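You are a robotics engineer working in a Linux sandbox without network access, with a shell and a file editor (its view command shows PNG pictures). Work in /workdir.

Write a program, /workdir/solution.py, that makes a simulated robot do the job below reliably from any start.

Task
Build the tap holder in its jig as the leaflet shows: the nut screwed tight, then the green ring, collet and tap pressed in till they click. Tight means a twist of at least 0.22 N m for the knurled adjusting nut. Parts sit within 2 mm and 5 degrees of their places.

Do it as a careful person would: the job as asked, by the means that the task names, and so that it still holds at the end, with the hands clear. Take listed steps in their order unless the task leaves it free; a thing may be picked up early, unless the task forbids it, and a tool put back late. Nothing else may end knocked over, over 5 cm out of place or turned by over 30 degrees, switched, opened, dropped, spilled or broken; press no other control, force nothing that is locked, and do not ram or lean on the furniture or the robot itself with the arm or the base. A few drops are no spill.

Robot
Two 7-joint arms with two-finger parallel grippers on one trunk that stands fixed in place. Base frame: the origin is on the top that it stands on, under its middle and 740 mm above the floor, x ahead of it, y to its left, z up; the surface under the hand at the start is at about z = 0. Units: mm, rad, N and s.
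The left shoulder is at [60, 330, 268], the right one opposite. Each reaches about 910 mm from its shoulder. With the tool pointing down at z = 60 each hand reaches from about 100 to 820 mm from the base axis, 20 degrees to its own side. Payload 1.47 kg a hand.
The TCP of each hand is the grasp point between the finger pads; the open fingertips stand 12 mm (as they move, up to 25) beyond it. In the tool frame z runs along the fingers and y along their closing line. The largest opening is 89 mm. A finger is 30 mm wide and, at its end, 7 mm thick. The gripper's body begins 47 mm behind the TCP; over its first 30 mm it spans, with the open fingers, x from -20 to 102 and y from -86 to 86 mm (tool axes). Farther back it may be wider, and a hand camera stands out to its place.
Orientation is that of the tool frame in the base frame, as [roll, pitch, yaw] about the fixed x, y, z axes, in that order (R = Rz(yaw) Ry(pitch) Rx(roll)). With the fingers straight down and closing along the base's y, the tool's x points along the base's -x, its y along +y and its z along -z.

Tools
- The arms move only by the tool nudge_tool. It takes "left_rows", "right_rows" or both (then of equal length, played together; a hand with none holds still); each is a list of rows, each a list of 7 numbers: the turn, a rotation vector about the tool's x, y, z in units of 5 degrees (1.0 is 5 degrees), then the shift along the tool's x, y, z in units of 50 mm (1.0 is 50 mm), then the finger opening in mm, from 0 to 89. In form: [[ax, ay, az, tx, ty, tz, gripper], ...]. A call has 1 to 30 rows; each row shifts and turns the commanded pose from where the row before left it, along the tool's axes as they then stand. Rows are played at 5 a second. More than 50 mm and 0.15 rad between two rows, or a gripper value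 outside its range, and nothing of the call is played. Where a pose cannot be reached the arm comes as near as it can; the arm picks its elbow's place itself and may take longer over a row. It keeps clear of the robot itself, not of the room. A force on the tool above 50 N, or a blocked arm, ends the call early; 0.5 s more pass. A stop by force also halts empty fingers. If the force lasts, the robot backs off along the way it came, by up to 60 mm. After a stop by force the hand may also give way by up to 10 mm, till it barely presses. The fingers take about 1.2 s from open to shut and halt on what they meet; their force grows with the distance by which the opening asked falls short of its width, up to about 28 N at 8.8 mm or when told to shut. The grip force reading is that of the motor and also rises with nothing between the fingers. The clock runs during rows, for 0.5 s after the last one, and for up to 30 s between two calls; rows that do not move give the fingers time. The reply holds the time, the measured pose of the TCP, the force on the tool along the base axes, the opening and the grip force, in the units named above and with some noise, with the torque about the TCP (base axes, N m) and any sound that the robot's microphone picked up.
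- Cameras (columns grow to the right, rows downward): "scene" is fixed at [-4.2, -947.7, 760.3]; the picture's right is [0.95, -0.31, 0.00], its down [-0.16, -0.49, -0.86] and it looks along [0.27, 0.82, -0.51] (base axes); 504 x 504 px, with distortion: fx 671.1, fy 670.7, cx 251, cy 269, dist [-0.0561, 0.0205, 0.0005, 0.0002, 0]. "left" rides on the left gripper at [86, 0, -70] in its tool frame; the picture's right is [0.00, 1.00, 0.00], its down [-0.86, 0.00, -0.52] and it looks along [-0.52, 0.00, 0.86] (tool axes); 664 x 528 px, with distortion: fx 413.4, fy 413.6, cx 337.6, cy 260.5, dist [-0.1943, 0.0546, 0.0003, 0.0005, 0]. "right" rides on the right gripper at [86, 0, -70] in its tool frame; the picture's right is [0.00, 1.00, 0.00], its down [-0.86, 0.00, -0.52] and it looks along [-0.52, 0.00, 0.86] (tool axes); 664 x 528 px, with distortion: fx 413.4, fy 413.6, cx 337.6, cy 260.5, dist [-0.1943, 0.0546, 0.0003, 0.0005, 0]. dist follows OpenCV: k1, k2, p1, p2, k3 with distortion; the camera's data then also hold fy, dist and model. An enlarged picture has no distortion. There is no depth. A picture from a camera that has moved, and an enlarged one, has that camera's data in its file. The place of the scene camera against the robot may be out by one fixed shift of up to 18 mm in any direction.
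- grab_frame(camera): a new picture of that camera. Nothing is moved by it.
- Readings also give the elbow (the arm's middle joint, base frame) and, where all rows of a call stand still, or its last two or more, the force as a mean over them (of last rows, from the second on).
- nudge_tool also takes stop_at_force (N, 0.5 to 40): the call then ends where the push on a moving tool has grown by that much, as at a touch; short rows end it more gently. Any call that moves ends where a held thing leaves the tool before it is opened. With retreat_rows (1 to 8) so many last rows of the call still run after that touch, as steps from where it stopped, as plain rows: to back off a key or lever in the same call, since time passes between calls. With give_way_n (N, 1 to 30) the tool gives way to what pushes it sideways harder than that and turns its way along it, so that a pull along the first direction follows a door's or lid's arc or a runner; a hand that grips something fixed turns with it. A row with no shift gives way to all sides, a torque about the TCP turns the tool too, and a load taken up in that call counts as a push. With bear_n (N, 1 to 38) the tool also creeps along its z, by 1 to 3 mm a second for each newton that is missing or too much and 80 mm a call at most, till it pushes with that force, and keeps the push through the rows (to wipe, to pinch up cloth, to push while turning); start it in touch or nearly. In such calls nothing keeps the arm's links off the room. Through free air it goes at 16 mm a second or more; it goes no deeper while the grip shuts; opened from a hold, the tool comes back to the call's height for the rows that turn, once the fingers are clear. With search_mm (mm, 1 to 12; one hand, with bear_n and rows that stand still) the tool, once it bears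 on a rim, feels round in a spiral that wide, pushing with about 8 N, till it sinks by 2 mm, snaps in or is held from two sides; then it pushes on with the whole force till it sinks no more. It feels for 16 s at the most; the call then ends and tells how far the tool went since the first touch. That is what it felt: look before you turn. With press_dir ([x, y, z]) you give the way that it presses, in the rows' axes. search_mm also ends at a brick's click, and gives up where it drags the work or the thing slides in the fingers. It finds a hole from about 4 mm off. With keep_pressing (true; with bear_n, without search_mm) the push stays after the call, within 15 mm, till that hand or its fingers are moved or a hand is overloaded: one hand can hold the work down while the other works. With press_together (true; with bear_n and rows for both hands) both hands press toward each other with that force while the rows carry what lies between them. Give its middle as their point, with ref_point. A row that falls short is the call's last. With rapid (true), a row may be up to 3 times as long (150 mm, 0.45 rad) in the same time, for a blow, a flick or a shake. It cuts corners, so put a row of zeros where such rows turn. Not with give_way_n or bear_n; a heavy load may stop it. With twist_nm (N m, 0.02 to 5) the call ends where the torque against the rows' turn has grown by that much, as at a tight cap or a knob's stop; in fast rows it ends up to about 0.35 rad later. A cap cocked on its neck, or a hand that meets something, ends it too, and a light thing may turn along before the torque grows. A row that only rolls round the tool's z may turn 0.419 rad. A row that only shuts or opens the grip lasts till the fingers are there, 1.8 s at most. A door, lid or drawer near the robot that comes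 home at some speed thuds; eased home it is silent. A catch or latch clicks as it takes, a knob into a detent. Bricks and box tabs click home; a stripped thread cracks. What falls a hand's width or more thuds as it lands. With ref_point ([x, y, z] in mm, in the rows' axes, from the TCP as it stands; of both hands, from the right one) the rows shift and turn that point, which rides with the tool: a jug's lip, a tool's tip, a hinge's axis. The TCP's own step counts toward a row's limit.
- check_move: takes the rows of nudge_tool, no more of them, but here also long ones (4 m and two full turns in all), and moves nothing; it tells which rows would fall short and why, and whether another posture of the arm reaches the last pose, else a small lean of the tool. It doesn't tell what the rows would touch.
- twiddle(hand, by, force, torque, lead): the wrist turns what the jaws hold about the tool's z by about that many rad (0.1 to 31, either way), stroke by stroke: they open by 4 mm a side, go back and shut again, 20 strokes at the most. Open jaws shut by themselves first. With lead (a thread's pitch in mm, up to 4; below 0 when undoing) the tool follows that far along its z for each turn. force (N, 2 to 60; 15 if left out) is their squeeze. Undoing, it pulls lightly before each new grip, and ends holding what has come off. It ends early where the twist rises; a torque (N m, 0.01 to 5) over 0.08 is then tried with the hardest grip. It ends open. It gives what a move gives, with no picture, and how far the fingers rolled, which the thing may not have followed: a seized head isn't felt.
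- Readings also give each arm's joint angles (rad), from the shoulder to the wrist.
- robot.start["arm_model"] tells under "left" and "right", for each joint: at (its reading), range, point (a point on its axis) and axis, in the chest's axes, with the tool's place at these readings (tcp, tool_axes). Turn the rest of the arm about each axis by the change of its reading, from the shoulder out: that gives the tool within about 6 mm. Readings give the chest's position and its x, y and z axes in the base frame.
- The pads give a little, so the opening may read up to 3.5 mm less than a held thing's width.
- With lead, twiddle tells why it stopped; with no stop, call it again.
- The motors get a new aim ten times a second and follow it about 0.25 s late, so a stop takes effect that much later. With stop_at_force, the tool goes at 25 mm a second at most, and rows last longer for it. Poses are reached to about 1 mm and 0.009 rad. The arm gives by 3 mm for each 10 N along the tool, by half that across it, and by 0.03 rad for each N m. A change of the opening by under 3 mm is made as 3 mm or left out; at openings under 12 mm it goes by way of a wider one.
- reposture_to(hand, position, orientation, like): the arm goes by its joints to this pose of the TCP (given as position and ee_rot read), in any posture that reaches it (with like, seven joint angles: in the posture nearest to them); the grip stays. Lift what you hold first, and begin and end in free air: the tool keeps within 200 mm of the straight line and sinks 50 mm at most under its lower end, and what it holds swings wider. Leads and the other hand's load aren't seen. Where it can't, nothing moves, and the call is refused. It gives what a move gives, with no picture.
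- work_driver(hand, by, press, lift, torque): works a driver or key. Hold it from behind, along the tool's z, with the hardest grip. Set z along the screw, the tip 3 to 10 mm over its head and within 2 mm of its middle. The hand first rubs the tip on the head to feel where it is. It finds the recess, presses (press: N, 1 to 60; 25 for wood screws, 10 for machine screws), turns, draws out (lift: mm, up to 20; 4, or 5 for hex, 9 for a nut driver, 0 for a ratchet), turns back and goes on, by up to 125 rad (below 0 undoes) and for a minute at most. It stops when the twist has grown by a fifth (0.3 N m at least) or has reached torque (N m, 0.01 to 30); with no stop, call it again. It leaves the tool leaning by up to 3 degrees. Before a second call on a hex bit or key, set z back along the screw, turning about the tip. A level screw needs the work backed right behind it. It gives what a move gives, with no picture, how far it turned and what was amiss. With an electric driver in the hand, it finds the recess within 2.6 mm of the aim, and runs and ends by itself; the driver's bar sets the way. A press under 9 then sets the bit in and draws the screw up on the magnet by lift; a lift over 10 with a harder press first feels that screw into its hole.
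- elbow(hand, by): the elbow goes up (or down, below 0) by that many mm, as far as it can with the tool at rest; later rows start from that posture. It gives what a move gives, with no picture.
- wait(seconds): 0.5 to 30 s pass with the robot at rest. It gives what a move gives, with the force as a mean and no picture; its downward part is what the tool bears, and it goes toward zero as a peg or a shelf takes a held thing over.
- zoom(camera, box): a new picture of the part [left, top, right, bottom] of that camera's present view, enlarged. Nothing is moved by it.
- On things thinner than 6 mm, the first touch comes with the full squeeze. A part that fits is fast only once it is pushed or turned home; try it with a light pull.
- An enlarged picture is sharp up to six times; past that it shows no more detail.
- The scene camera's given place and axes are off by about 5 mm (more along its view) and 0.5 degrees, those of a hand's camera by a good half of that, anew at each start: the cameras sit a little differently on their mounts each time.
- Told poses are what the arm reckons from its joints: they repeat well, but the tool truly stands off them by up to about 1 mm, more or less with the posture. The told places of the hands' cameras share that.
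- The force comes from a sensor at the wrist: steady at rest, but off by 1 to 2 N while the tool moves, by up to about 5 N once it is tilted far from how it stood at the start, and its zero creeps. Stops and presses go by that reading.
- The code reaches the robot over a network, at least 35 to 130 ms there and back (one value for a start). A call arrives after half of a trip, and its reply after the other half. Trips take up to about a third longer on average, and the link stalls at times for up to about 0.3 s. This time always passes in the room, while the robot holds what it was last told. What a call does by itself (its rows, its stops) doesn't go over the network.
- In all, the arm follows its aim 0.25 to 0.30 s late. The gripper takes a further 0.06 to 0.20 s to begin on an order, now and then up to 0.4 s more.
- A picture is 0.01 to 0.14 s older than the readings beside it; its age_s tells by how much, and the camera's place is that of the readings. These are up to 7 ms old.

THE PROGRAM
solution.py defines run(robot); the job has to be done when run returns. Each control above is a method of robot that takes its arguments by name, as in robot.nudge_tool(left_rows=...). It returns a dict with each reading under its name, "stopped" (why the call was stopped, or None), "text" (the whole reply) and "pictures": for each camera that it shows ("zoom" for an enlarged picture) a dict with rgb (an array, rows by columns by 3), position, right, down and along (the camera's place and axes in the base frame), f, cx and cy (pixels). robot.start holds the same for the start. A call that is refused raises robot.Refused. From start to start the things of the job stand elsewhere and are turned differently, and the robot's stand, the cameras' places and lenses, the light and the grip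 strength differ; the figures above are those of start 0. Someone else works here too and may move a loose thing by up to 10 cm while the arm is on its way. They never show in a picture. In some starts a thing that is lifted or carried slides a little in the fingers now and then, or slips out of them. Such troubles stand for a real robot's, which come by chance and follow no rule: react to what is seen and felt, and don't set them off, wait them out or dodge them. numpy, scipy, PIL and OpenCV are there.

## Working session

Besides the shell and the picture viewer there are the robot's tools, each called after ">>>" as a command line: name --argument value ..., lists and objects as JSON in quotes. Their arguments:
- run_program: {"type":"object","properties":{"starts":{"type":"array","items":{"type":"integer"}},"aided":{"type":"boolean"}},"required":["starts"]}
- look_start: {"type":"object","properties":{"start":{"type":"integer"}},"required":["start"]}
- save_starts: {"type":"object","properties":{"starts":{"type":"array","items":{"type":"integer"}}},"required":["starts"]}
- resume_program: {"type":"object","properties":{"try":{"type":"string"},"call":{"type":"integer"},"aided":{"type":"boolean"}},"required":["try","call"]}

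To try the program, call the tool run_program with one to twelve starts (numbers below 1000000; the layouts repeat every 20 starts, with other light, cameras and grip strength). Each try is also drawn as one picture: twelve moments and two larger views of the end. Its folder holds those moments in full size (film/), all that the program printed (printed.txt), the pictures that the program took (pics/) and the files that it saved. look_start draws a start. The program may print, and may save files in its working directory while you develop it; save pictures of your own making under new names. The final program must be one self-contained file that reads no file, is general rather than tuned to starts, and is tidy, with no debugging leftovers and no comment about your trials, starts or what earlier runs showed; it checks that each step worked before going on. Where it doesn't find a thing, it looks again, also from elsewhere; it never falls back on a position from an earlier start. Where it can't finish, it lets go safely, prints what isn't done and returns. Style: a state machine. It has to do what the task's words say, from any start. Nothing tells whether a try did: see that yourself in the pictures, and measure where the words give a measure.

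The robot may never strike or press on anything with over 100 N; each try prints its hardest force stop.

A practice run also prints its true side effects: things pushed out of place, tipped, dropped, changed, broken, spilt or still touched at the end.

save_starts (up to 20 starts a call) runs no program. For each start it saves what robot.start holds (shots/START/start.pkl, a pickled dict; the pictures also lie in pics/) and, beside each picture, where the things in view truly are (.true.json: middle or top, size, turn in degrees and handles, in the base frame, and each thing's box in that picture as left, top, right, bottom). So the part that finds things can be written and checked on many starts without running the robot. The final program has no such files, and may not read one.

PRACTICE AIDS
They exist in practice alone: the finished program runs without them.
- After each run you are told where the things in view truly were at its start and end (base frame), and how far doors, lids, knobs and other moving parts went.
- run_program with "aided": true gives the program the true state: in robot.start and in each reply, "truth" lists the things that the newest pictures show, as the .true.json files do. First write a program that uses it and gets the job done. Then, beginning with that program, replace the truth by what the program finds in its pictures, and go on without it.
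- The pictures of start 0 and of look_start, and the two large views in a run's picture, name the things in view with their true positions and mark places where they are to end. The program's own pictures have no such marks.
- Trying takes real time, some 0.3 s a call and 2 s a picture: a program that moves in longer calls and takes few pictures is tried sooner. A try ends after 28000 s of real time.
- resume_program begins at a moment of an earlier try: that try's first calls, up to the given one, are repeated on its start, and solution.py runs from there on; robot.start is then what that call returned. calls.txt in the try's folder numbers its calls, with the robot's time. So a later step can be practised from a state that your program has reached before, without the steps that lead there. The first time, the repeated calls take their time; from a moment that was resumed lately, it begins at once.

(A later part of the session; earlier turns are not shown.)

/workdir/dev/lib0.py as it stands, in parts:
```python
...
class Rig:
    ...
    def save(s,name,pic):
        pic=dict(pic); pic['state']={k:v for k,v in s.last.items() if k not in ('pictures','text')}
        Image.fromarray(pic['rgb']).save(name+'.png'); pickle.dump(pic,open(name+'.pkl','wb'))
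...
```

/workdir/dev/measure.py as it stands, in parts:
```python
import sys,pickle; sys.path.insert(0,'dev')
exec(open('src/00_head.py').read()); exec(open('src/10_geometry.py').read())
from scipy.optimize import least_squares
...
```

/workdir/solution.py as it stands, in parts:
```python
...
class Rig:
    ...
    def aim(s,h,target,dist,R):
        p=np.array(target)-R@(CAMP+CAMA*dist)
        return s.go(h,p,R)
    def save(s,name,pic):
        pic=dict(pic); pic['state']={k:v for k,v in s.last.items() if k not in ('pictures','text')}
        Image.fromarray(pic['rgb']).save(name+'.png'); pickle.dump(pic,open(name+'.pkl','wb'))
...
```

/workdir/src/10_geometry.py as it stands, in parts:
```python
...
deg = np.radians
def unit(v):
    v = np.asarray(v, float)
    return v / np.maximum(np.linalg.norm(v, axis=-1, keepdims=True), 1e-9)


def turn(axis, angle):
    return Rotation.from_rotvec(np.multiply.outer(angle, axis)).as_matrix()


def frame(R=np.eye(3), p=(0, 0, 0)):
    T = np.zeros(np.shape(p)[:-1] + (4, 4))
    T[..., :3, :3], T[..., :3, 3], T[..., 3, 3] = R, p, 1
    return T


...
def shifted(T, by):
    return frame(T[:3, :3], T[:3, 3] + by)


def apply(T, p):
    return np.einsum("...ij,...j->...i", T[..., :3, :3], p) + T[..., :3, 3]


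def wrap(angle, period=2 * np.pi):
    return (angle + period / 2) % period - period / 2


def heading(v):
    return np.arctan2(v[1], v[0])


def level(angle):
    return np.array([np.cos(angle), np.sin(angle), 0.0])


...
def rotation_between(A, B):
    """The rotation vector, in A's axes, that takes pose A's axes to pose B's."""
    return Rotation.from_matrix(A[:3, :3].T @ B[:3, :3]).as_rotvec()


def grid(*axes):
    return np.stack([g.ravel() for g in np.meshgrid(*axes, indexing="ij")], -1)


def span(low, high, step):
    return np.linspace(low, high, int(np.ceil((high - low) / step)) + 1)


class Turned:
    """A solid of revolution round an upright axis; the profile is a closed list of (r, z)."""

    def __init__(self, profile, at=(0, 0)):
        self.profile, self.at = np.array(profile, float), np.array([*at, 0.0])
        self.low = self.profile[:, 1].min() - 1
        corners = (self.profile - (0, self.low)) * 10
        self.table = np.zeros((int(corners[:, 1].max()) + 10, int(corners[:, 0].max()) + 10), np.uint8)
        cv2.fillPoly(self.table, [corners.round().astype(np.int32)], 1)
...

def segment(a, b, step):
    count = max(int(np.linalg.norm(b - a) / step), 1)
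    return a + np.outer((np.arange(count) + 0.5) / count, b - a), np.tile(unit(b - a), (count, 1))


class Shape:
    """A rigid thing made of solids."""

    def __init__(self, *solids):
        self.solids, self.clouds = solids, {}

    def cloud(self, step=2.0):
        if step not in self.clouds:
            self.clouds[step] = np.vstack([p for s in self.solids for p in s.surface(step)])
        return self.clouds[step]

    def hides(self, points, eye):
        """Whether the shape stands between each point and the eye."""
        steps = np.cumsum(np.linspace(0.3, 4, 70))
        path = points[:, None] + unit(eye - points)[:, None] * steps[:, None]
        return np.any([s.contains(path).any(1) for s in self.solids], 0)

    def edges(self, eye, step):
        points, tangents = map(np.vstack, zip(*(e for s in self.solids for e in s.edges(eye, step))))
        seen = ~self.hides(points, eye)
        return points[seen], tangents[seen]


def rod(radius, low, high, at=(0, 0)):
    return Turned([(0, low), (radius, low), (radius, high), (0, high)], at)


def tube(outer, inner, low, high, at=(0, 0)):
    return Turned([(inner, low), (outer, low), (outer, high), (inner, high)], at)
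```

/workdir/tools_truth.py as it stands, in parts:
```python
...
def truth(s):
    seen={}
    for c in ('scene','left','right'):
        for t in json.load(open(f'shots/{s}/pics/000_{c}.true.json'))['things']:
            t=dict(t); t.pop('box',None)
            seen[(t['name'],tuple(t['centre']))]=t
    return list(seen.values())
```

```bash
cd /workdir && python - <<'EOF'
s=open('src/10_geometry.py').read()
head=s[:s.index('class Turned:')]
open('src/10_geometry.py','w').write(head.rstrip()+'''


def segment(a, b, step):
    """Points along a straight edge, and their tangents."""
    count = max(int(np.linalg.norm(b - a) / step), 1)
    return a + np.outer((np.arange(count) + 0.5) / count, b - a), np.tile(unit(b - a), (count, 1))


def some(count, *arrays):
    """At most `count` rows of the arrays, spread evenly."""
    keep = np.random.default_rng(0).permutation(len(arrays[0]))[:count]
    return [a[keep] for a in arrays]


class Turned:
    """A solid of revolution round an upright axis; its profile of (r, z) rises on the outside."""

    def __init__(self, colour, profile, at=(0, 0)):
        self.colour, self.profile, self.at = colour, np.array(profile, float), np.array([*at, 0.0])
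        self.low = self.profile[:, 1].min() - 1
        corners = (self.profile - (0, self.low)) * 10
        table = np.zeros((int(corners[:, 1].max()) + 10, int(corners[:, 0].max()) + 10), np.uint8)
        cv2.fillPoly(table, [corners.round().astype(np.int32)], 1)
        self.table = cv2.erode(table, np.ones((3, 3), np.uint8)).astype(bool)

    def contains(self, p):
        r = np.hypot(p[..., 0] - self.at[0], p[..., 1] - self.at[1])
        rows, columns = self.table.shape
        row = np.clip((p[..., 2] - self.low) * 10 + 0.5, 0, rows - 1).astype(int)
        return self.table[row, np.minimum(r * 10 + 0.5, columns - 1).astype(int)]

    def circle(self, r, z, step):
        a = span(0, 2 * np.pi, step / max(r, 0.1))[1:]
        return self.at + np.c_[r * np.cos(a), r * np.sin(a), z + 0 * a], np.c_[-np.sin(a), np.cos(a), 0 * a]

    def edges(self, eye, step):
        """The rims, and the sides as they show from the eye."""
        away, bearing = np.hypot(*(eye - self.at)[:2]), heading(eye - self.at)
        for (r, z), (r2, z2) in zip(self.profile, np.roll(self.profile, -1, 0)):
            if r > 0:
                yield self.circle(r, z, step)
            if r == r2 and 0 < r < away and z2 > z + 2:
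                for side in (1, -1):
                    foot = self.at + r * level(bearing + side * np.arccos(r / away))
                    yield segment(foot + z * Z, foot + z2 * Z, step)

    def surface(self, step, rims=True):
        for a, b in zip(self.profile, np.roll(self.profile, -1, 0)):
            for r, z in np.vstack([segment(a, b, step)[0]] + [a] * rims):
                yield self.circle(r, z, step)[0]


class Box:
    """A block along the axes of `at`; `blunt` mm of its upright corners are rounded off."""

    def __init__(self, colour, x, y, z, blunt=0.0, at=np.eye(4)):
        self.low, self.high = np.sort([x, y, z]).T.astype(float)
        self.colour, self.blunt, self.at = colour, blunt, at

    def outside(self, p):
        p = (p - self.at[:3, 3]) @ self.at[:3, :3]
        return np.maximum(self.low - p, p - self.high)

    def contains(self, p):
        return self.outside(p).max(-1) < -0.15

    def corners(self):
        return apply(self.at, grid(*zip(self.low, self.high)))

    def edges(self, eye, step):
        corners = self.corners()
        for i in range(8):
            for bit in (4, 2) if self.blunt else (4, 2, 1):
                if not i & bit:
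                    a, b = corners[i], corners[i | bit]
                    yield segment(a + unit(b - a) * self.blunt, b - unit(b - a) * self.blunt, step)

    def surface(self, step, rims=True):
        p = grid(*(span(a, b, step) for a, b in zip(self.low, self.high)))
        faces = ((p == self.low) | (p == self.high)).sum(1)
        yield apply(self.at, p[faces >= 1 if rims else faces == 1])


class Shape:
    """A rigid thing made of solids."""

    def __init__(self, *solids):
        self.solids = solids
        self.size = np.linalg.norm(np.ptp(self.cloud(10.0), axis=0))

    @cache
    def cloud(self, step):
        return np.vstack([p for solid in self.solids for p in solid.surface(step)])

    def contains(self, points):
        return np.any([solid.contains(points) for solid in self.solids], 0)

    def hides(self, points, eye):
        """Whether the shape stands between each point and the eye."""
        steps = np.cumsum(np.linspace(0.3, 3, 70))
        return self.contains(points[:, None] + unit(eye - points)[:, None] * steps[:, None]).any(1)

    def edges(self, eye, step):
        """Points and tangents of the edges that show from the eye."""
        points, tangents = map(np.vstack, zip(*(e for s in self.solids for e in s.edges(eye, step))))
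        seen = ~self.hides(points, eye)
        return points[seen], tangents[seen]

    def patches(self, eye):
        """Points of the faces that show from the eye, and their colours."""
        faces = [(p, s.colour) for s in self.solids for p in s.surface(self.size / 25, rims=False)]
        points = np.vstack([p for p, _ in faces])
        colours = np.concatenate([[COLOURS.index(colour)] * len(p) for p, colour in faces]).astype(int)
        seen = ~self.hides(points, eye)
        return points[seen], colours[seen]


def rod(colour, radius, low, high, at=(0, 0)):
    return Turned(colour, [(0, low), (radius, low), (radius, high), (0, high)], at)


def tube(colour, outer, inner, low, high, at=(0, 0)):
    return Turned(colour, [(inner, low), (outer, low), (outer, high), (inner, high)], at)
''')
EOF
cat > src/00_head.py <<'EOF'
"""Builds the tap holder in its jig. Lengths are in mm, angles in rad, forces in N."""

from dataclasses import dataclass
from functools import cache

import cv2
import numpy as np
from scipy.spatial.transform import Rotation
EOF
cat > src/40_arm.py <<'EOF'


# ---------------------------------------------------------------- arms

DOWN = np.diag([-1.0, 1.0, -1.0])
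WIDE_OPEN = 89.0


def pointing_down(yaw, pitch=0.0):
    """Tool axes with the fingers down; a positive pitch tips the hand toward its camera's side."""
    return turn(Z, yaw) @ DOWN @ turn(Y, -pitch)


def tip_depth(opening):
    """How far the fingertips stand beyond the TCP."""
    return np.interp(opening, [0, 12, 22, 35, 44, 55, 70, 89], [24.6, 25.4, 25.5, 24.9, 23.9, 22.3, 19, 12.4])


def fingers(opening, closed=None):
    """Blocks round the fingers in the tool frame, with all they sweep when they shut to `closed`."""
    closed = opening if closed is None else closed
    tip, inner, outer = tip_depth(closed), closed / 2, opening / 2
    root, knuckle = tip_depth(opening) - 40, 51 + 0.4 * opening
    blocks = [((-15.5, 15.5), (inner, outer + 7), (root, tip)),
              ((-9.5, 9.5), (outer, outer + 13), (root - 5, tip - 9)),
              ((-10, 10), (outer + 3, (outer + 13 + knuckle) / 2), (-70, root + 4)),
              ((-10, 10), (outer + 3, knuckle), (-90, root - 14))]
    return [Box("dark", x, np.multiply(y, side), z) for x, y, z in blocks for side in (1, -1)]


PALM = [Box("pale", (-24, 24), (-50, 50), (-90, -47)), Box("pale", (-38, 38), (-50, 50), (-150, -90)),
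        Box("pale", (-45, 45), (-45, 45), (-290, -150)), Box("dark", (-58, -30), (-18, 18), (-122, -82)),
        Box("dark", (70, 112), (-15, 15), (-104, -62)), Box("dark", (30, 95), (-15, 15), (-130, -90))]


def angle_about(axis, u, v):
    return np.arctan2(np.cross(u, v) @ axis, (u * v).sum(-1) - (u @ axis) * (v @ axis))


def two_turns(a, b, u, v, sign):
    """Angles s and t with turn(a, s) turn(b, t) u = v, for axes square to each other."""
    along_a, along_b = v @ a, u @ b
    with np.errstate(invalid="ignore"):
        across = sign * np.sqrt((u * u).sum(-1) - along_a ** 2 - along_b ** 2)
    between = along_a[:, None] * a + along_b[:, None] * b + across[:, None] * np.cross(a, b)
    return angle_about(a, between, v), angle_about(b, u, between)


class Arm:
    """The kinematics of one arm."""

    def __init__(self, model, chest):
        self.at, self.range = np.array(model["at"]), np.array(model["range"])
        self.point, self.axis = np.array(model["point"]) + chest, unit(model["axis"])
        axes = Rotation.from_matrix(np.array(model["tool_axes"]).T).as_matrix()
        self.home = frame(axes, np.array(model["tcp"]) + chest)

    def joint(self, i, angle):
        R = turn(self.axis[i], angle)
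        return frame(R, self.point[i] - R @ self.point[i])

    def link(self, q, last):
        T = np.eye(4)
        for i in range(last + 1):
            T = T @ self.joint(i, q[..., i] - self.at[i])
        return T

    def tool(self, q):
        return self.link(q, 6) @ self.home

    def forearm(self, q):
        """Points from the elbow to the wrist."""
        return apply(self.link(q, 3), np.linspace(self.point[3], self.point[4], 8))

    def postures(self, T):
        """Joint angles that give the tool's pose, sampled over the last joint's range."""
        axis, shoulder, elbow, wrist = self.axis, self.point[1], self.point[3], self.point[4]
        rolls = np.arange(*self.range[6], 0.05) - self.at[6]
        t7, s4, s5, s1 = grid(rolls, (1, -1), (1, -1), (1, -1)).T
        G = T @ np.linalg.inv(self.home) @ self.joint(6, -t7)
        reach = np.linalg.norm(apply(G, wrist) - shoulder, axis=1)
        upper, fore = np.linalg.norm(shoulder - elbow), np.linalg.norm(wrist - elbow)
        cos = (upper ** 2 + fore ** 2 - reach ** 2) / (2 * upper * fore)
        t4 = angle_about(axis[3], wrist - elbow, shoulder - elbow) + s4 * np.arccos(np.clip(cos, -1, 1))
        t5, t6 = two_turns(axis[4], axis[5], apply(np.linalg.inv(G), shoulder) - wrist,
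                           apply(self.joint(3, -t4), shoulder) - wrist, s5)
        solved = (abs(cos) < 0.99) & np.isfinite(t5)
        if not solved.any():
            return np.zeros((0, 7))
        G, t4, t5, t6, t7, s1 = (a[solved] for a in (G, t4, t5, t6, t7, s1))
        R = (G @ self.joint(5, -t6) @ self.joint(4, -t5) @ self.joint(3, -t4))[:, :3, :3]
        t1, t2 = np.nan_to_num(two_turns(axis[0], axis[1], np.tile(axis[2], (len(R), 1)), R @ axis[2], s1))
        t3 = angle_about(axis[2], axis[1], turn(axis[1], -t2) @ turn(axis[0], -t1) @ R @ axis[1])
        middle = self.range.mean(1)
        q = wrap(np.stack([t1, t2, t3, t4, t5, t6, t7], 1) + self.at - middle) + middle
        return q[((q > self.range[:, 0] + 0.05) & (q < self.range[:, 1] - 0.05)).all(1)]

    def posture(self, T):
        """The easiest joint angles for a pose, with the elbow up, and how strained they are."""
        q = self.postures(T)
        if not len(q):
            return None, np.inf
        room = np.minimum(q - self.range[:, 0], self.range[:, 1] - q)
        strain = (q ** 2 @ (0.15, 0, 0.6, 0, 0.3, 0, 0.03) + (np.maximum(0.35 - room, 0) ** 2).sum(1) * 12
                  + np.maximum(480 - apply(self.link(q, 3), self.point[3])[:, 2], 0) / 120
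                  + np.maximum(0.35 - q[:, 5], 0) * 3)
        return q[strain.argmin()], strain.min()


class Slipped(Exception):
    """The held thing has left the fingers."""


class Hand:
    """One arm with its gripper and camera."""

    def __init__(self, robot, name):
        self.robot, self.name, self.side = robot, name, 1 if name == "left" else -1
        self.arm = Arm(robot.start["arm_model"][name], np.array(robot.start["chest position"]))
        self.camera = Camera(robot.start["pictures"][name])
        self.read(robot.start)
        self.aim, self.opening = self.pose, WIDE_OPEN
        self.held_width = None

    def read(self, reply):
        def own(key):
            return np.array(reply[f"{self.name}_{key}"], float)

        self.pose = frame(Rotation.from_euler("xyz", own("ee_rot")).as_matrix(), own("position"))
        self.q, self.width = own("joint angles"), float(own("grip_width"))
        self.force, self.torque = own("wrist_force"), own("torque")
        self.stopped, self.heard = reply.get("stopped") or "", str(reply.get("heard") or "")

    def call(self, control, **arguments):
        reply = getattr(self.robot, control)(**arguments)
        self.read(reply)
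        if self.held_width is not None and self.width < self.held_width - 4:
            self.aim, self.held_width = self.pose, None
            raise Slipped
        return reply

    def rows(self, goals, step, sweep):
        rows, last = [], self.aim
        for goal in goals:
            spin, shift = rotation_between(last, goal), goal[:3, 3] - last[:3, 3]
            count = int(np.ceil(max(np.linalg.norm(shift) / step, np.linalg.norm(spin) / sweep, 0.5)))
            for i in range(count):
                axes = last[:3, :3] @ turn(spin, i / count)
                rows.append([*spin / count / deg(5), *axes.T @ shift / count / 50, self.opening])
            last = goal
        return np.array(rows).tolist()

    def move(self, *goals, step=40.0, sweep=0.14, **guard):
        """Goes through the poses in straight lines; tells whether it got there without a stop."""
        rows = self.rows(goals, step, sweep)
        for first in range(0, len(rows), 30):
            self.call("nudge_tool", **{f"{self.name}_rows": rows[first:first + 30]}, **guard)
            if self.stopped:
                self.aim = self.pose
                return False
        self.aim = goals[-1]
        return True

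    def can_move(self, *goals):
        rows = self.rows(goals, 400.0, 1.0)
        return "fall short" not in self.robot.check_move(**{f"{self.name}_rows": rows})["text"]

    def grip(self, opening):
        self.opening, self.held_width = float(min(opening, WIDE_OPEN)), None
        self.move(self.aim)

    def reposture(self, T, q):
        try:
            self.call("reposture_to", hand=self.name, position=T[:3, 3].tolist(), like=q.tolist(),
                      orientation=Rotation.from_matrix(T[:3, :3]).as_euler("xyz").tolist())
        except self.robot.Refused:
            return False
        self.aim = self.pose if self.stopped else T
        return not self.stopped

    def look(self, target=None, radius=None):
        """A picture of all that lies within the radius of the target, or of the whole view."""
        box = self.camera.box(self.pose, target, radius)
        picture = self.robot.zoom(camera=self.name, box=box)["pictures"]["zoom"]
        return View(picture, self.camera, self.pose, self.width)
EOF
cat > dev/collect.py <<'EOF'

COLOURS=[]
import pickle
LENS = frame(np.array([[0, 1, 0], [-0.8563, 0, -0.5165], [-0.5165, 0, 0.8563]]).T, (86, 0, -70))
class Camera:
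    def __init__(self, picture):
        self.f, self.centre = picture["f"], np.array([picture["cx"], picture["cy"]])
        self.size = np.array(picture["rgb"].shape[1::-1]); self.barrel = picture["dist"][0]
    def box(self, tool, target, radius):
        if target is None:
            return [0, 0, *self.size.tolist()]
        p = apply(np.linalg.inv(tool @ LENS), target)
        u = p[:2] / p[2]
        half = np.minimum(self.f * radius / p[2] * self.size / self.size[1], self.size / 2)
        middle = np.clip(self.centre + self.f * u * (1 + self.barrel * min(u @ u, 0.6)), half, self.size - half)
        return np.r_[middle - half, middle + half].round().astype(int).tolist()
class View:
    def __init__(s,picture,camera,tool,opening): s.d=dict(picture=picture,tool=tool,opening=opening)
def run(robot):
    H={n:Hand(robot,n) for n in ('left','right')}; out={}; truth={}
    def note(T):
        for t in T: truth[(t['name'],)+tuple(np.round(np.array(t['centre'][:2])/30))]=t
    note(robot.start['truth'])
    oz=robot.zoom
    def zoom(**k):
        r=oz(**k); zoom.truth=r.get('truth',[]); return r
    robot.zoom=zoom
    def snap(h,name,*a):
        d=h.look(*a).d; d['hand']=h.name; d['truth']=zoom.truth; note(zoom.truth); out[name]=d
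    def go(h,Ts):
        c=sorted(((*h.arm.posture(T),i) for i,T in enumerate(Ts)),key=lambda c:c[1]+(0 if c[0] is None else .15*abs(c[0]-h.q).max()))
        for q,s,i in c[:4]:
            if q is None: continue
            if h.aim[2,3]<220: h.move(shifted(h.aim,Z*(230-h.aim[2,3])))
            up=shifted(Ts[i],Z*max(0,230-Ts[i][2,3])); q=h.arm.posture(up)[0]
            if q is not None and h.reposture(up,q):
                if up[2,3]>Ts[i][2,3]+1: h.move(Ts[i])
                return True
        print('cannot',Ts[0][:3,3])
    def aimed(P,dist,yaw,pitch):
        R=pointing_down(yaw,pitch); return frame(R,P-R@apply(LENS,np.array([0,0,dist])))
    def park(h):
        h.move(shifted(h.aim,Z*max(1,330-h.aim[2,3]))); T=frame(pointing_down(np.pi),(150,680*h.side,400)); h.reposture(T,h.arm.posture(T)[0])
    for n,o in (('left','right'),('right','left')):
        h=H[n]; park(H[o]); h.move(shifted(h.aim,Z*max(1,400-h.aim[2,3])))
        for k,y in enumerate((340,100)):
            P=np.array([350,y*h.side,0.])
            if go(h,[aimed(P,520,0,deg(-31))]): snap(h,f'wide_{n}{k}'); snap(h,f'tile_{n}{k}',P,230)
        seen=[t for t in truth.values() if (t['centre'][1]>0)==(n=='left') and t['size'][0]<60]
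        for k,t in enumerate(seen):
            P=np.array(t['centre']); nm=t['name'].split()[-1]+'_'+n+str(k)
            if go(h,[aimed(P,260,y,deg(-31)) for y in deg(np.arange(0,360,45))]): snap(h,'near_'+nm,P,130); snap(h,'fine_'+nm,P,max(45,t['size'][2]*.7))
            if go(h,[frame(pointing_down(y),P+Z*(t['size'][2]/2+75)) for y in deg([60,90,120,240,270,300] if P[0]>400 else range(0,360,30))]): snap(h,'hover_'+nm,P,max(40,t['size'][2]*.7))
    pickle.dump(dict(views=out,truth=list(truth.values()),start={n:{k:v for k,v in robot.start['pictures'][n].items()} for n in H}),open('data.pkl','wb'))
EOF
python - <<'EOF'
import re
s=''.join(open(f'/workdir/{f}').read() for f in ('src/00_head.py','src/10_geometry.py','src/40_arm.py','dev/collect.py'))
open('/workdir/solution.py','w').write(s)
exec(s)
print(pointing_down(0,deg(-31))@LENS[:3,2])
EOF
```

```text
[ 0.00169981  0.         -1.00000953]
```

>>> run_program --starts '[40]' --aided true

```text
start 40: the program ran to its end; ended at 127 s after 124 calls; force stops 0; side effects: none; picture: runs/016_start40/film.png
truly, at the start (base frame, mm): holder body middle [489.0, 120.0, 24.0], turned 89.0 degrees; friction disc middle [293.0, 355.0, 22.0], turned -83.0 degrees; drive ring middle [227.0, 270.0, 25.0], turned -83.0 degrees; friction disc middle [218.0, 346.0, 22.0], turned -83.0 degrees; pressure plate middle [297.0, -139.0, 23.0], turned -111.0 degrees; wave spring middle [302.0, 279.0, 23.0], turned -83.0 degrees; wave spring middle [271.0, -210.0, 23.0], turned -111.0 degrees; slip washer middle [311.0, 204.0, 22.0], turned -83.0 degrees; knurled adjusting nut middle [324.0, -68.0, 26.0], turned -111.0 degrees; size ring middle [294.0, 59.0, 11.0], turned 108.0 degrees; tap collet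 middle [358.0, -205.0, 21.0], turned 9.0 degrees; machine tap middle [342.0, -237.0, 53.0], turned -111.0 degrees; ring board middle [265.0, 275.0, 13.0], turned -83.0 degrees; leaflet middle [596.0, 279.0, 133.0], turned -78.0 degrees; fittings board middle [333.0, -153.0, 16.0], turned -111.0 degrees
truly, at the end (base frame, mm): holder body middle [489.0, 120.0, 24.0], turned 89.0 degrees; friction disc middle [293.0, 355.0, 22.0], turned -83.0 degrees; drive ring middle [227.0, 270.0, 25.0], turned -83.0 degrees; friction disc middle [218.0, 346.0, 22.0], turned -83.0 degrees; pressure plate middle [297.0, -139.0, 23.0], turned -111.0 degrees; wave spring middle [302.0, 279.0, 23.0], turned -83.0 degrees; wave spring middle [271.0, -210.0, 23.0], turned -111.0 degrees; slip washer middle [311.0, 204.0, 22.0], turned -83.0 degrees; knurled adjusting nut middle [324.0, -68.0, 26.0], turned -111.0 degrees; size ring middle [294.0, 59.0, 11.0], turned 108.0 degrees; tap collet middle [358.0, -205.0, 21.0], turned 9.0 degrees; machine tap middle [342.0, -237.0, 53.0], turned -111.0 degrees; fittings board middle [333.0, -153.0, 16.0], turned -111.0 degrees; tap box middle [670.0, -320.0, 11.0], turned -86.0 degrees; tap box middle [715.0, -330.0, 11.0], turned -93.0 degrees
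```

>>> run_program --starts '[41,42,47,54,56,58,53,45]' --aided true

```text
start 41: the program ran to its end; ended at 130 s after 124 calls; force stops 0; side effects: none; picture: runs/017_start41/film.png
truly, at the start (base frame, mm): holder body middle [217.0, -25.0, 48.0], turned -139.0 degrees; friction disc middle [329.0, 234.0, 22.0], turned -79.0 degrees; drive ring middle [269.0, 145.0, 25.0], turned -79.0 degrees; friction disc middle [254.0, 219.0, 22.0], turned -79.0 degrees; pressure plate middle [327.0, -231.0, 23.0], turned -89.0 degrees; wave spring middle [343.0, 159.0, 23.0], turned -79.0 degrees; wave spring middle [328.0, -307.0, 23.0], turned -89.0 degrees; slip washer middle [358.0, 85.0, 22.0], turned -79.0 degrees; knurled adjusting nut middle [326.0, -156.0, 26.0], turned -89.0 degrees; size ring middle [352.0, -403.0, 5.0], turned -80.0 degrees; machine tap middle [404.0, -306.0, 53.0], turned -89.0 degrees; leaflet middle [616.0, -5.0, 133.0], turned -90.0 degrees; ring board middle [306.0, 152.0, 13.0], turned -79.0 degrees; tap box middle [670.0, -470.0, 11.0], turned -86.0 degrees; fittings board middle [365.0, -231.0, 16.0], turned -89.0 degrees; tap box middle [715.0, -480.0, 11.0], turned -93.0 degrees
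truly, at the end (base frame, mm): holder body middle [217.0, -25.0, 48.0], turned -139.0 degrees; friction disc middle [329.0, 234.0, 22.0], turned -79.0 degrees; drive ring middle [269.0, 145.0, 25.0], turned -79.0 degrees; friction disc middle [254.0, 219.0, 22.0], turned -79.0 degrees; pressure plate middle [327.0, -231.0, 23.0], turned -89.0 degrees; wave spring middle [343.0, 159.0, 23.0], turned -79.0 degrees; wave spring middle [328.0, -307.0, 23.0], turned -89.0 degrees; slip washer middle [358.0, 85.0, 22.0], turned -79.0 degrees; knurled adjusting nut middle [326.0, -156.0, 26.0], turned -89.0 degrees; size ring middle [352.0, -403.0, 5.0], turned -80.0 degrees; tap collet middle [204.0, -352.0, 11.0], turned 116.0 degrees; machine tap middle [404.0, -306.0, 53.0], turned -89.0 degrees; fittings board middle [365.0, -231.0, 16.0], turned -89.0 degrees

start 42: the program ran to its end; ended at 129 s after 124 calls; force stops 0; side effects: none; picture: runs/017_start42/film.png
truly, at the start (base frame, mm): holder body middle [137.0, 107.0, 48.0], turned 16.0 degrees; friction disc middle [328.0, 233.0, 22.0], turned -78.0 degrees; drive ring middle [269.0, 144.0, 25.0], turned -78.0 degrees; friction disc middle [254.0, 218.0, 22.0], turned -78.0 degrees; pressure plate middle [201.0, -319.0, 23.0], turned -93.0 degrees; wave spring middle [343.0, 159.0, 23.0], turned -78.0 degrees; wave spring middle [198.0, -395.0, 23.0], turned -93.0 degrees; slip washer middle [359.0, 85.0, 22.0], turned -78.0 degrees; knurled adjusting nut middle [205.0, -243.0, 26.0], turned -93.0 degrees; size ring middle [393.0, -122.0, 5.0], turned 61.0 degrees; tap collet middle [303.0, -431.0, 20.0], turned 131.0 degrees; machine tap middle [274.0, -398.0, 53.0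], turned -93.0 degrees; leaflet middle [540.0, -76.0, 133.0], turned -91.0 degrees; ring board middle [306.0, 151.0, 13.0], turned -78.0 degrees; fittings board middle [239.0, -321.0, 16.0], turned -93.0 degrees
truly, at the end (base frame, mm): holder body middle [137.0, 107.0, 48.0], turned 16.0 degrees; friction disc middle [328.0, 233.0, 22.0], turned -78.0 degrees; drive ring middle [269.0, 144.0, 25.0], turned -78.0 degrees; friction disc middle [254.0, 218.0, 22.0], turned -78.0 degrees; pressure plate middle [201.0, -319.0, 23.0], turned -93.0 degrees; wave spring middle [343.0, 159.0, 23.0], turned -78.0 degrees; wave spring middle [198.0, -395.0, 23.0], turned -93.0 degrees; slip washer middle [359.0, 85.0, 22.0], turned -78.0 degrees; knurled adjusting nut middle [205.0, -243.0, 26.0], turned -93.0 degrees; size ring middle [393.0, -122.0, 5.0], turned 61.0 degrees; tap collet middle [303.0, -431.0, 20.0], turned 131.0 degrees; machine tap middle [274.0, -398.0, 53.0], turned -93.0 degrees; fittings board middle [239.0, -321.0, 16.0], turned -93.0 degrees; tap box middle [620.0, -520.0, 11.0], turned -86.0 degrees; leaflet middle [540.0, -76.0, 133.0], turned -91.0 degrees; tap box middle [665.0, -530.0, 11.0], turned -93.0 degrees

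start 47: the program ran to its end; ended at 122 s after 124 calls; force stops 0; side effects: none; picture: runs/017_start47/film.png
truly, at the start (base frame, mm): holder body middle [486.0, 84.0, 22.0], turned -64.0 degrees; friction disc middle [248.0, 229.0, 22.0], turned -84.0 degrees; drive ring middle [180.0, 146.0, 25.0], turned -84.0 degrees; friction disc middle [172.0, 221.0, 22.0], turned -84.0 degrees; pressure plate middle [256.0, -233.0, 23.0], turned -100.0 degrees; wave spring middle [256.0, 154.0, 23.0], turned -84.0 degrees; wave spring middle [243.0, -308.0, 23.0], turned -100.0 degrees; slip washer middle [264.0, 78.0, 22.0], turned -84.0 degrees; knurled adjusting nut middle [270.0, -159.0, 26.0], turned -100.0 degrees; size ring middle [297.0, -58.0, 11.0], turned 45.0 degrees; tap collet middle [453.0, -193.0, 11.0], turned 106.0 degrees; machine tap middle [317.0, -322.0, 53.0], turned -100.0 degrees; fittings board middle [294.0, -240.0, 16.0], turned -100.0 degrees; leaflet middle [633.0, 79.0, 133.0], turned -86.0 degrees; ring board middle [218.0, 150.0, 13.0], turned -84.0 degrees; tap box middle [670.0, -420.0, 11.0], turned -86.0 degrees
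truly, at the end (base frame, mm): holder body middle [486.0, 84.0, 22.0], turned -64.0 degrees; friction disc middle [248.0, 229.0, 22.0], turned -84.0 degrees; drive ring middle [180.0, 146.0, 25.0], turned -84.0 degrees; friction disc middle [172.0, 221.0, 22.0], turned -84.0 degrees; pressure plate middle [256.0, -233.0, 23.0], turned -100.0 degrees; wave spring middle [256.0, 154.0, 23.0], turned -84.0 degrees; wave spring middle [243.0, -308.0, 23.0], turned -100.0 degrees; slip washer middle [264.0, 78.0, 22.0], turned -84.0 degrees; knurled adjusting nut middle [270.0, -159.0, 26.0], turned -100.0 degrees; size ring middle [297.0, -58.0, 11.0], turned 45.0 degrees; tap collet middle [453.0, -193.0, 11.0], turned 106.0 degrees; machine tap middle [317.0, -322.0, 53.0], turned -100.0 degrees; fittings board middle [294.0, -240.0, 16.0], turned -100.0 degrees; tap box middle [670.0, -420.0, 11.0], turned -86.0 degrees; tap box middle [715.0, -430.0, 11.0], turned -93.0 degrees

start 54: the program ran to its end; ended at 125 s after 124 calls; force stops 0; side effects: none; picture: runs/017_start54/film.png
truly, at the start (base frame, mm): holder body middle [204.0, 376.0, 48.0], turned 49.0 degrees; friction disc middle [328.0, 226.0, 22.0], turned -111.0 degrees; drive ring middle [229.0, 183.0, 25.0], turned -111.0 degrees; friction disc middle [257.0, 254.0, 22.0], turned -111.0 degrees; pressure plate middle [231.0, -211.0, 23.0], turned -111.0 degrees; wave spring middle [300.0, 155.0, 23.0], turned -111.0 degrees; wave spring middle [204.0, -282.0, 23.0], turned -111.0 degrees; slip washer middle [272.0, 85.0, 22.0], turned -111.0 degrees; knurled adjusting nut middle [257.0, -140.0, 26.0], turned -111.0 degrees; size ring middle [370.0, -149.0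, 13.0], turned 55.0 degrees; tap collet middle [329.0, -320.0, 11.0], turned -149.0 degrees; machine tap middle [275.0, -309.0, 53.0], turned -111.0 degrees; leaflet middle [633.0, 16.0, 133.0], turned -87.0 degrees; fittings board middle [266.0, -225.0, 16.0], turned -111.0 degrees; ring board middle [265.0, 169.0, 13.0], turned -111.0 degrees
truly, at the end (base frame, mm): holder body middle [204.0, 376.0, 48.0], turned 49.0 degrees; friction disc middle [328.0, 226.0, 22.0], turned -111.0 degrees; drive ring middle [229.0, 183.0, 25.0], turned -111.0 degrees; friction disc middle [257.0, 254.0, 22.0], turned -111.0 degrees; pressure plate middle [231.0, -211.0, 23.0], turned -111.0 degrees; wave spring middle [300.0, 155.0, 23.0], turned -111.0 degrees; wave spring middle [204.0, -282.0, 23.0], turned -111.0 degrees; slip washer middle [272.0, 85.0, 22.0], turned -111.0 degrees; tap collet middle [329.0, -320.0, 11.0], turned -149.0 degrees; machine tap middle [276.0, -310.0, 53.0], turned -110.0 degrees; fittings board middle [266.0, -225.0, 16.0], turned -111.0 degrees

start 56: the program ran to its end; ended at 119 s after 125 calls; force stops 0; side effects: none; picture: runs/017_start56/film.png
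truly, at the start (base frame, mm): holder body middle [247.0, 388.0, 48.0], turned 75.0 degrees; friction disc middle [340.0, 274.0, 22.0], turned -82.0 degrees; drive ring middle [275.0, 189.0, 25.0], turned -82.0 degrees; friction disc middle [265.0, 264.0, 22.0], turned -82.0 degrees; pressure plate middle [184.0, -177.0, 23.0], turned -95.0 degrees; wave spring middle [351.0, 199.0, 23.0], turned -82.0 degrees; wave spring middle [178.0, -253.0, 23.0], turned -95.0 degrees; slip washer middle [361.0, 124.0, 22.0], turned -82.0 degrees; knurled adjusting nut middle [190.0, -102.0, 26.0], turned -95.0 degrees; size ring middle [244.0, -312.0, 10.0], turned -151.0 degrees; tap collet middle [456.0, -15.0, 11.0], turned 149.0 degrees; machine tap middle [254.0, -259.0, 53.0], turned -95.0 degrees; ring board middle [313.0, 194.0, 13.0], turned -82.0 degrees; leaflet middle [639.0, 90.0, 133.0], turned -92.0 degrees; fittings board middle [222.0, -180.0, 16.0], turned -95.0 degrees
truly, at the end (base frame, mm): holder body middle [247.0, 388.0, 48.0], turned 75.0 degrees; friction disc middle [340.0, 274.0, 22.0], turned -82.0 degrees; drive ring middle [275.0, 189.0, 25.0], turned -82.0 degrees; friction disc middle [265.0, 264.0, 22.0], turned -82.0 degrees; pressure plate middle [184.0, -177.0, 23.0], turned -95.0 degrees; wave spring middle [351.0, 199.0, 23.0], turned -82.0 degrees; wave spring middle [178.0, -253.0, 23.0], turned -95.0 degrees; slip washer middle [361.0, 124.0, 22.0], turned -82.0 degrees; knurled adjusting nut middle [190.0, -102.0, 26.0], turned -95.0 degrees; size ring middle [244.0, -312.0, 10.0], turned -151.0 degrees; tap collet middle [456.0, -15.0, 11.0], turned 149.0 degrees; machine tap middle [254.0, -259.0, 53.0], turned -95.0 degrees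; fittings board middle [222.0, -180.0, 16.0], turned -95.0 degrees

start 58: the program ran to its end; ended at 118 s after 124 calls; force stops 0; side effects: none; picture: runs/017_start58/film.png
truly, at the start (base frame, mm): holder body middle [236.0, -39.0, 48.0], turned 10.0 degrees; friction disc middle [322.0, 326.0, 22.0], turned -76.0 degrees; drive ring middle [266.0, 234.0, 25.0], turned -76.0 degrees; friction disc middle [248.0, 308.0, 22.0], turned -76.0 degrees; pressure plate middle [238.0, -216.0, 23.0], turned -82.0 degrees; wave spring middle [340.0, 252.0, 23.0], turned -76.0 degrees; wave spring middle [248.0, -291.0, 23.0], turned -82.0 degrees; slip washer middle [358.0, 178.0, 22.0], turned -76.0 degrees; knurled adjusting nut middle [228.0, -140.0, 26.0], turned -82.0 degrees; size ring middle [363.0, -265.0, 13.0], turned -169.0 degrees; tap collet middle [324.0, -338.0, 11.0], turned 28.0 degrees; machine tap middle [324.0, -281.0, 53.0], turned -82.0 degrees; leaflet middle [628.0, 111.0, 133.0], turned -95.0 degrees; fittings board middle [276.0, -210.0, 16.0], turned -82.0 degrees; ring board middle [303.0, 243.0, 13.0], turned -76.0 degrees; tap box middle [670.0, -420.0, 11.0], turned -86.0 degrees
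truly, at the end (base frame, mm): holder body middle [236.0, -39.0, 48.0], turned 10.0 degrees; friction disc middle [322.0, 326.0, 22.0], turned -76.0 degrees; drive ring middle [266.0, 234.0, 25.0], turned -76.0 degrees; friction disc middle [248.0, 308.0, 22.0], turned -76.0 degrees; pressure plate middle [238.0, -216.0, 23.0], turned -82.0 degrees; wave spring middle [340.0, 252.0, 23.0], turned -76.0 degrees; wave spring middle [248.0, -291.0, 23.0], turned -82.0 degrees; slip washer middle [358.0, 178.0, 22.0], turned -76.0 degrees; size ring middle [363.0, -265.0, 13.0], turned -169.0 degrees; tap collet middle [324.0, -338.0, 11.0], turned 28.0 degrees; machine tap middle [324.0, -281.0, 53.0], turned -83.0 degrees; fittings board middle [276.0, -210.0, 16.0], turned -82.0 degrees; tap box middle [670.0, -420.0, 11.0], turned -86.0 degrees; tap box middle [715.0, -430.0, 11.0], turned -93.0 degrees

start 53: the program ran to its end; ended at 132 s after 124 calls; force stops 0; side effects: none; picture: runs/017_start53/film.png
truly, at the start (base frame, mm): holder body middle [151.0, 111.0, 48.0], turned 1.0 degrees; friction disc middle [419.0, 219.0, 22.0], turned -96.0 degrees; drive ring middle [336.0, 151.0, 25.0], turned -96.0 degrees; friction disc middle [343.0, 227.0, 22.0], turned -96.0 degrees; pressure plate middle [207.0, -209.0, 23.0], turned -63.0 degrees; wave spring middle [411.0, 144.0, 23.0], turned -96.0 degrees; wave spring middle [241.0, -277.0, 23.0], turned -63.0 degrees; slip washer middle [404.0, 68.0, 22.0], turned -96.0 degrees; knurled adjusting nut middle [172.0, -141.0, 26.0], turned -63.0 degrees; size ring middle [219.0, -75.0, 15.0], turned -37.0 degrees; tap collet middle [206.0, -369.0, 11.0], turned -153.0 degrees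; machine tap middle [309.0, -242.0, 53.0], turned -63.0 degrees; ring board middle [373.0, 147.0, 13.0], turned -96.0 degrees; leaflet middle [585.0, -55.0, 133.0], turned -93.0 degrees; fittings board middle [240.0, -192.0, 16.0], turned -63.0 degrees
truly, at the end (base frame, mm): holder body middle [151.0, 111.0, 48.0], turned 1.0 degrees; friction disc middle [419.0, 219.0, 22.0], turned -96.0 degrees; drive ring middle [336.0, 151.0, 25.0], turned -96.0 degrees; friction disc middle [343.0, 227.0, 22.0], turned -96.0 degrees; pressure plate middle [207.0, -209.0, 23.0], turned -63.0 degrees; wave spring middle [411.0, 144.0, 23.0], turned -96.0 degrees; wave spring middle [241.0, -277.0, 23.0], turned -63.0 degrees; slip washer middle [404.0, 68.0, 22.0], turned -96.0 degrees; knurled adjusting nut middle [172.0, -141.0, 26.0], turned -63.0 degrees; size ring middle [219.0, -75.0, 15.0], turned -37.0 degrees; tap collet middle [206.0, -369.0, 11.0], turned -153.0 degrees; machine tap middle [309.0, -242.0, 53.0], turned -63.0 degrees; fittings board middle [240.0, -192.0, 16.0], turned -63.0 degrees; leaflet middle [585.0, -55.0, 133.0], turned -93.0 degrees; ring board middle [373.0, 147.0, 13.0], turned -96.0 degrees

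start 45: the program ran to its end; ended at 129 s after 124 calls; force stops 0; side effects: none; picture: runs/017_start45/film.png
truly, at the start (base frame, mm): holder body middle [211.0, -32.0, 48.0], turned 33.0 degrees; friction disc middle [280.0, 229.0, 22.0], turned -102.0 degrees; drive ring middle [190.0, 171.0, 25.0], turned -102.0 degrees; friction disc middle [206.0, 245.0, 22.0], turned -102.0 degrees; pressure plate middle [193.0, -218.0, 23.0], turned -99.0 degrees; wave spring middle [264.0, 155.0, 23.0], turned -102.0 degrees; wave spring middle [181.0, -293.0, 23.0], turned -99.0 degrees; slip washer middle [249.0, 81.0, 22.0], turned -102.0 degrees; knurled adjusting nut middle [206.0, -143.0, 26.0], turned -99.0 degrees; size ring middle [405.0, -223.0, 5.0], turned -168.0 degrees; tap collet middle [365.0, -365.0, 11.0], turned -18.0 degrees; machine tap middle [256.0, -305.0, 53.0], turned -99.0 degrees; leaflet middle [494.0, 230.0, 133.0], turned -83.0 degrees; fittings board middle [231.0, -224.0, 16.0], turned -99.0 degrees; ring board middle [227.0, 163.0, 13.0], turned -102.0 degrees
truly, at the end (base frame, mm): holder body middle [211.0, -32.0, 48.0], turned 33.0 degrees; friction disc middle [280.0, 229.0, 22.0], turned -102.0 degrees; drive ring middle [190.0, 171.0, 25.0], turned -102.0 degrees; friction disc middle [206.0, 245.0, 22.0], turned -102.0 degrees; pressure plate middle [193.0, -218.0, 23.0], turned -99.0 degrees; wave spring middle [264.0, 155.0, 23.0], turned -102.0 degrees; wave spring middle [181.0, -293.0, 23.0], turned -99.0 degrees; slip washer middle [249.0, 81.0, 22.0], turned -102.0 degrees; knurled adjusting nut middle [206.0, -143.0, 26.0], turned -99.0 degrees; size ring middle [405.0, -223.0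, 5.0], turned -168.0 degrees; tap collet middle [365.0, -365.0, 11.0], turned -18.0 degrees; machine tap middle [256.0, -305.0, 53.0], turned -99.0 degrees; fittings board middle [231.0, -224.0, 16.0], turned -99.0 degrees
cannot [ 181.  -293.   100.5]
```

```bash
cd /workdir && python - <<'EOF'
import pickle,glob,numpy as np
from PIL import Image
ims=[]
for f in sorted(glob.glob('runs/01[67]_*/data.pkl')):
    D=pickle.load(open(f,'rb')); print(f,len(D['views']),open(f.replace('data.pkl','printed.txt')).read()[:200].replace('\n',';'))
    ims+=[D['views'][k]['picture']['rgb'] for k in ('tile_left1','tile_right1') if k in D['views']]
ims=ims[:16]
Image.fromarray(np.vstack([np.hstack([i[:524,:660] for i in ims[k:k+4]]) for k in range(0,16,4)])).resize((1980,1572)).save('view/a.png')
EOF
```

```text
runs/016_start40/data.pkl 44 
runs/017_start41/data.pkl 44 
runs/017_start42/data.pkl 44 
runs/017_start45/data.pkl 43 cannot [ 181.  -293.   100.5];
runs/017_start47/data.pkl 44 
runs/017_start53/data.pkl 44 
runs/017_start54/data.pkl 44 
runs/017_start56/data.pkl 44 
runs/017_start58/data.pkl 44 
```

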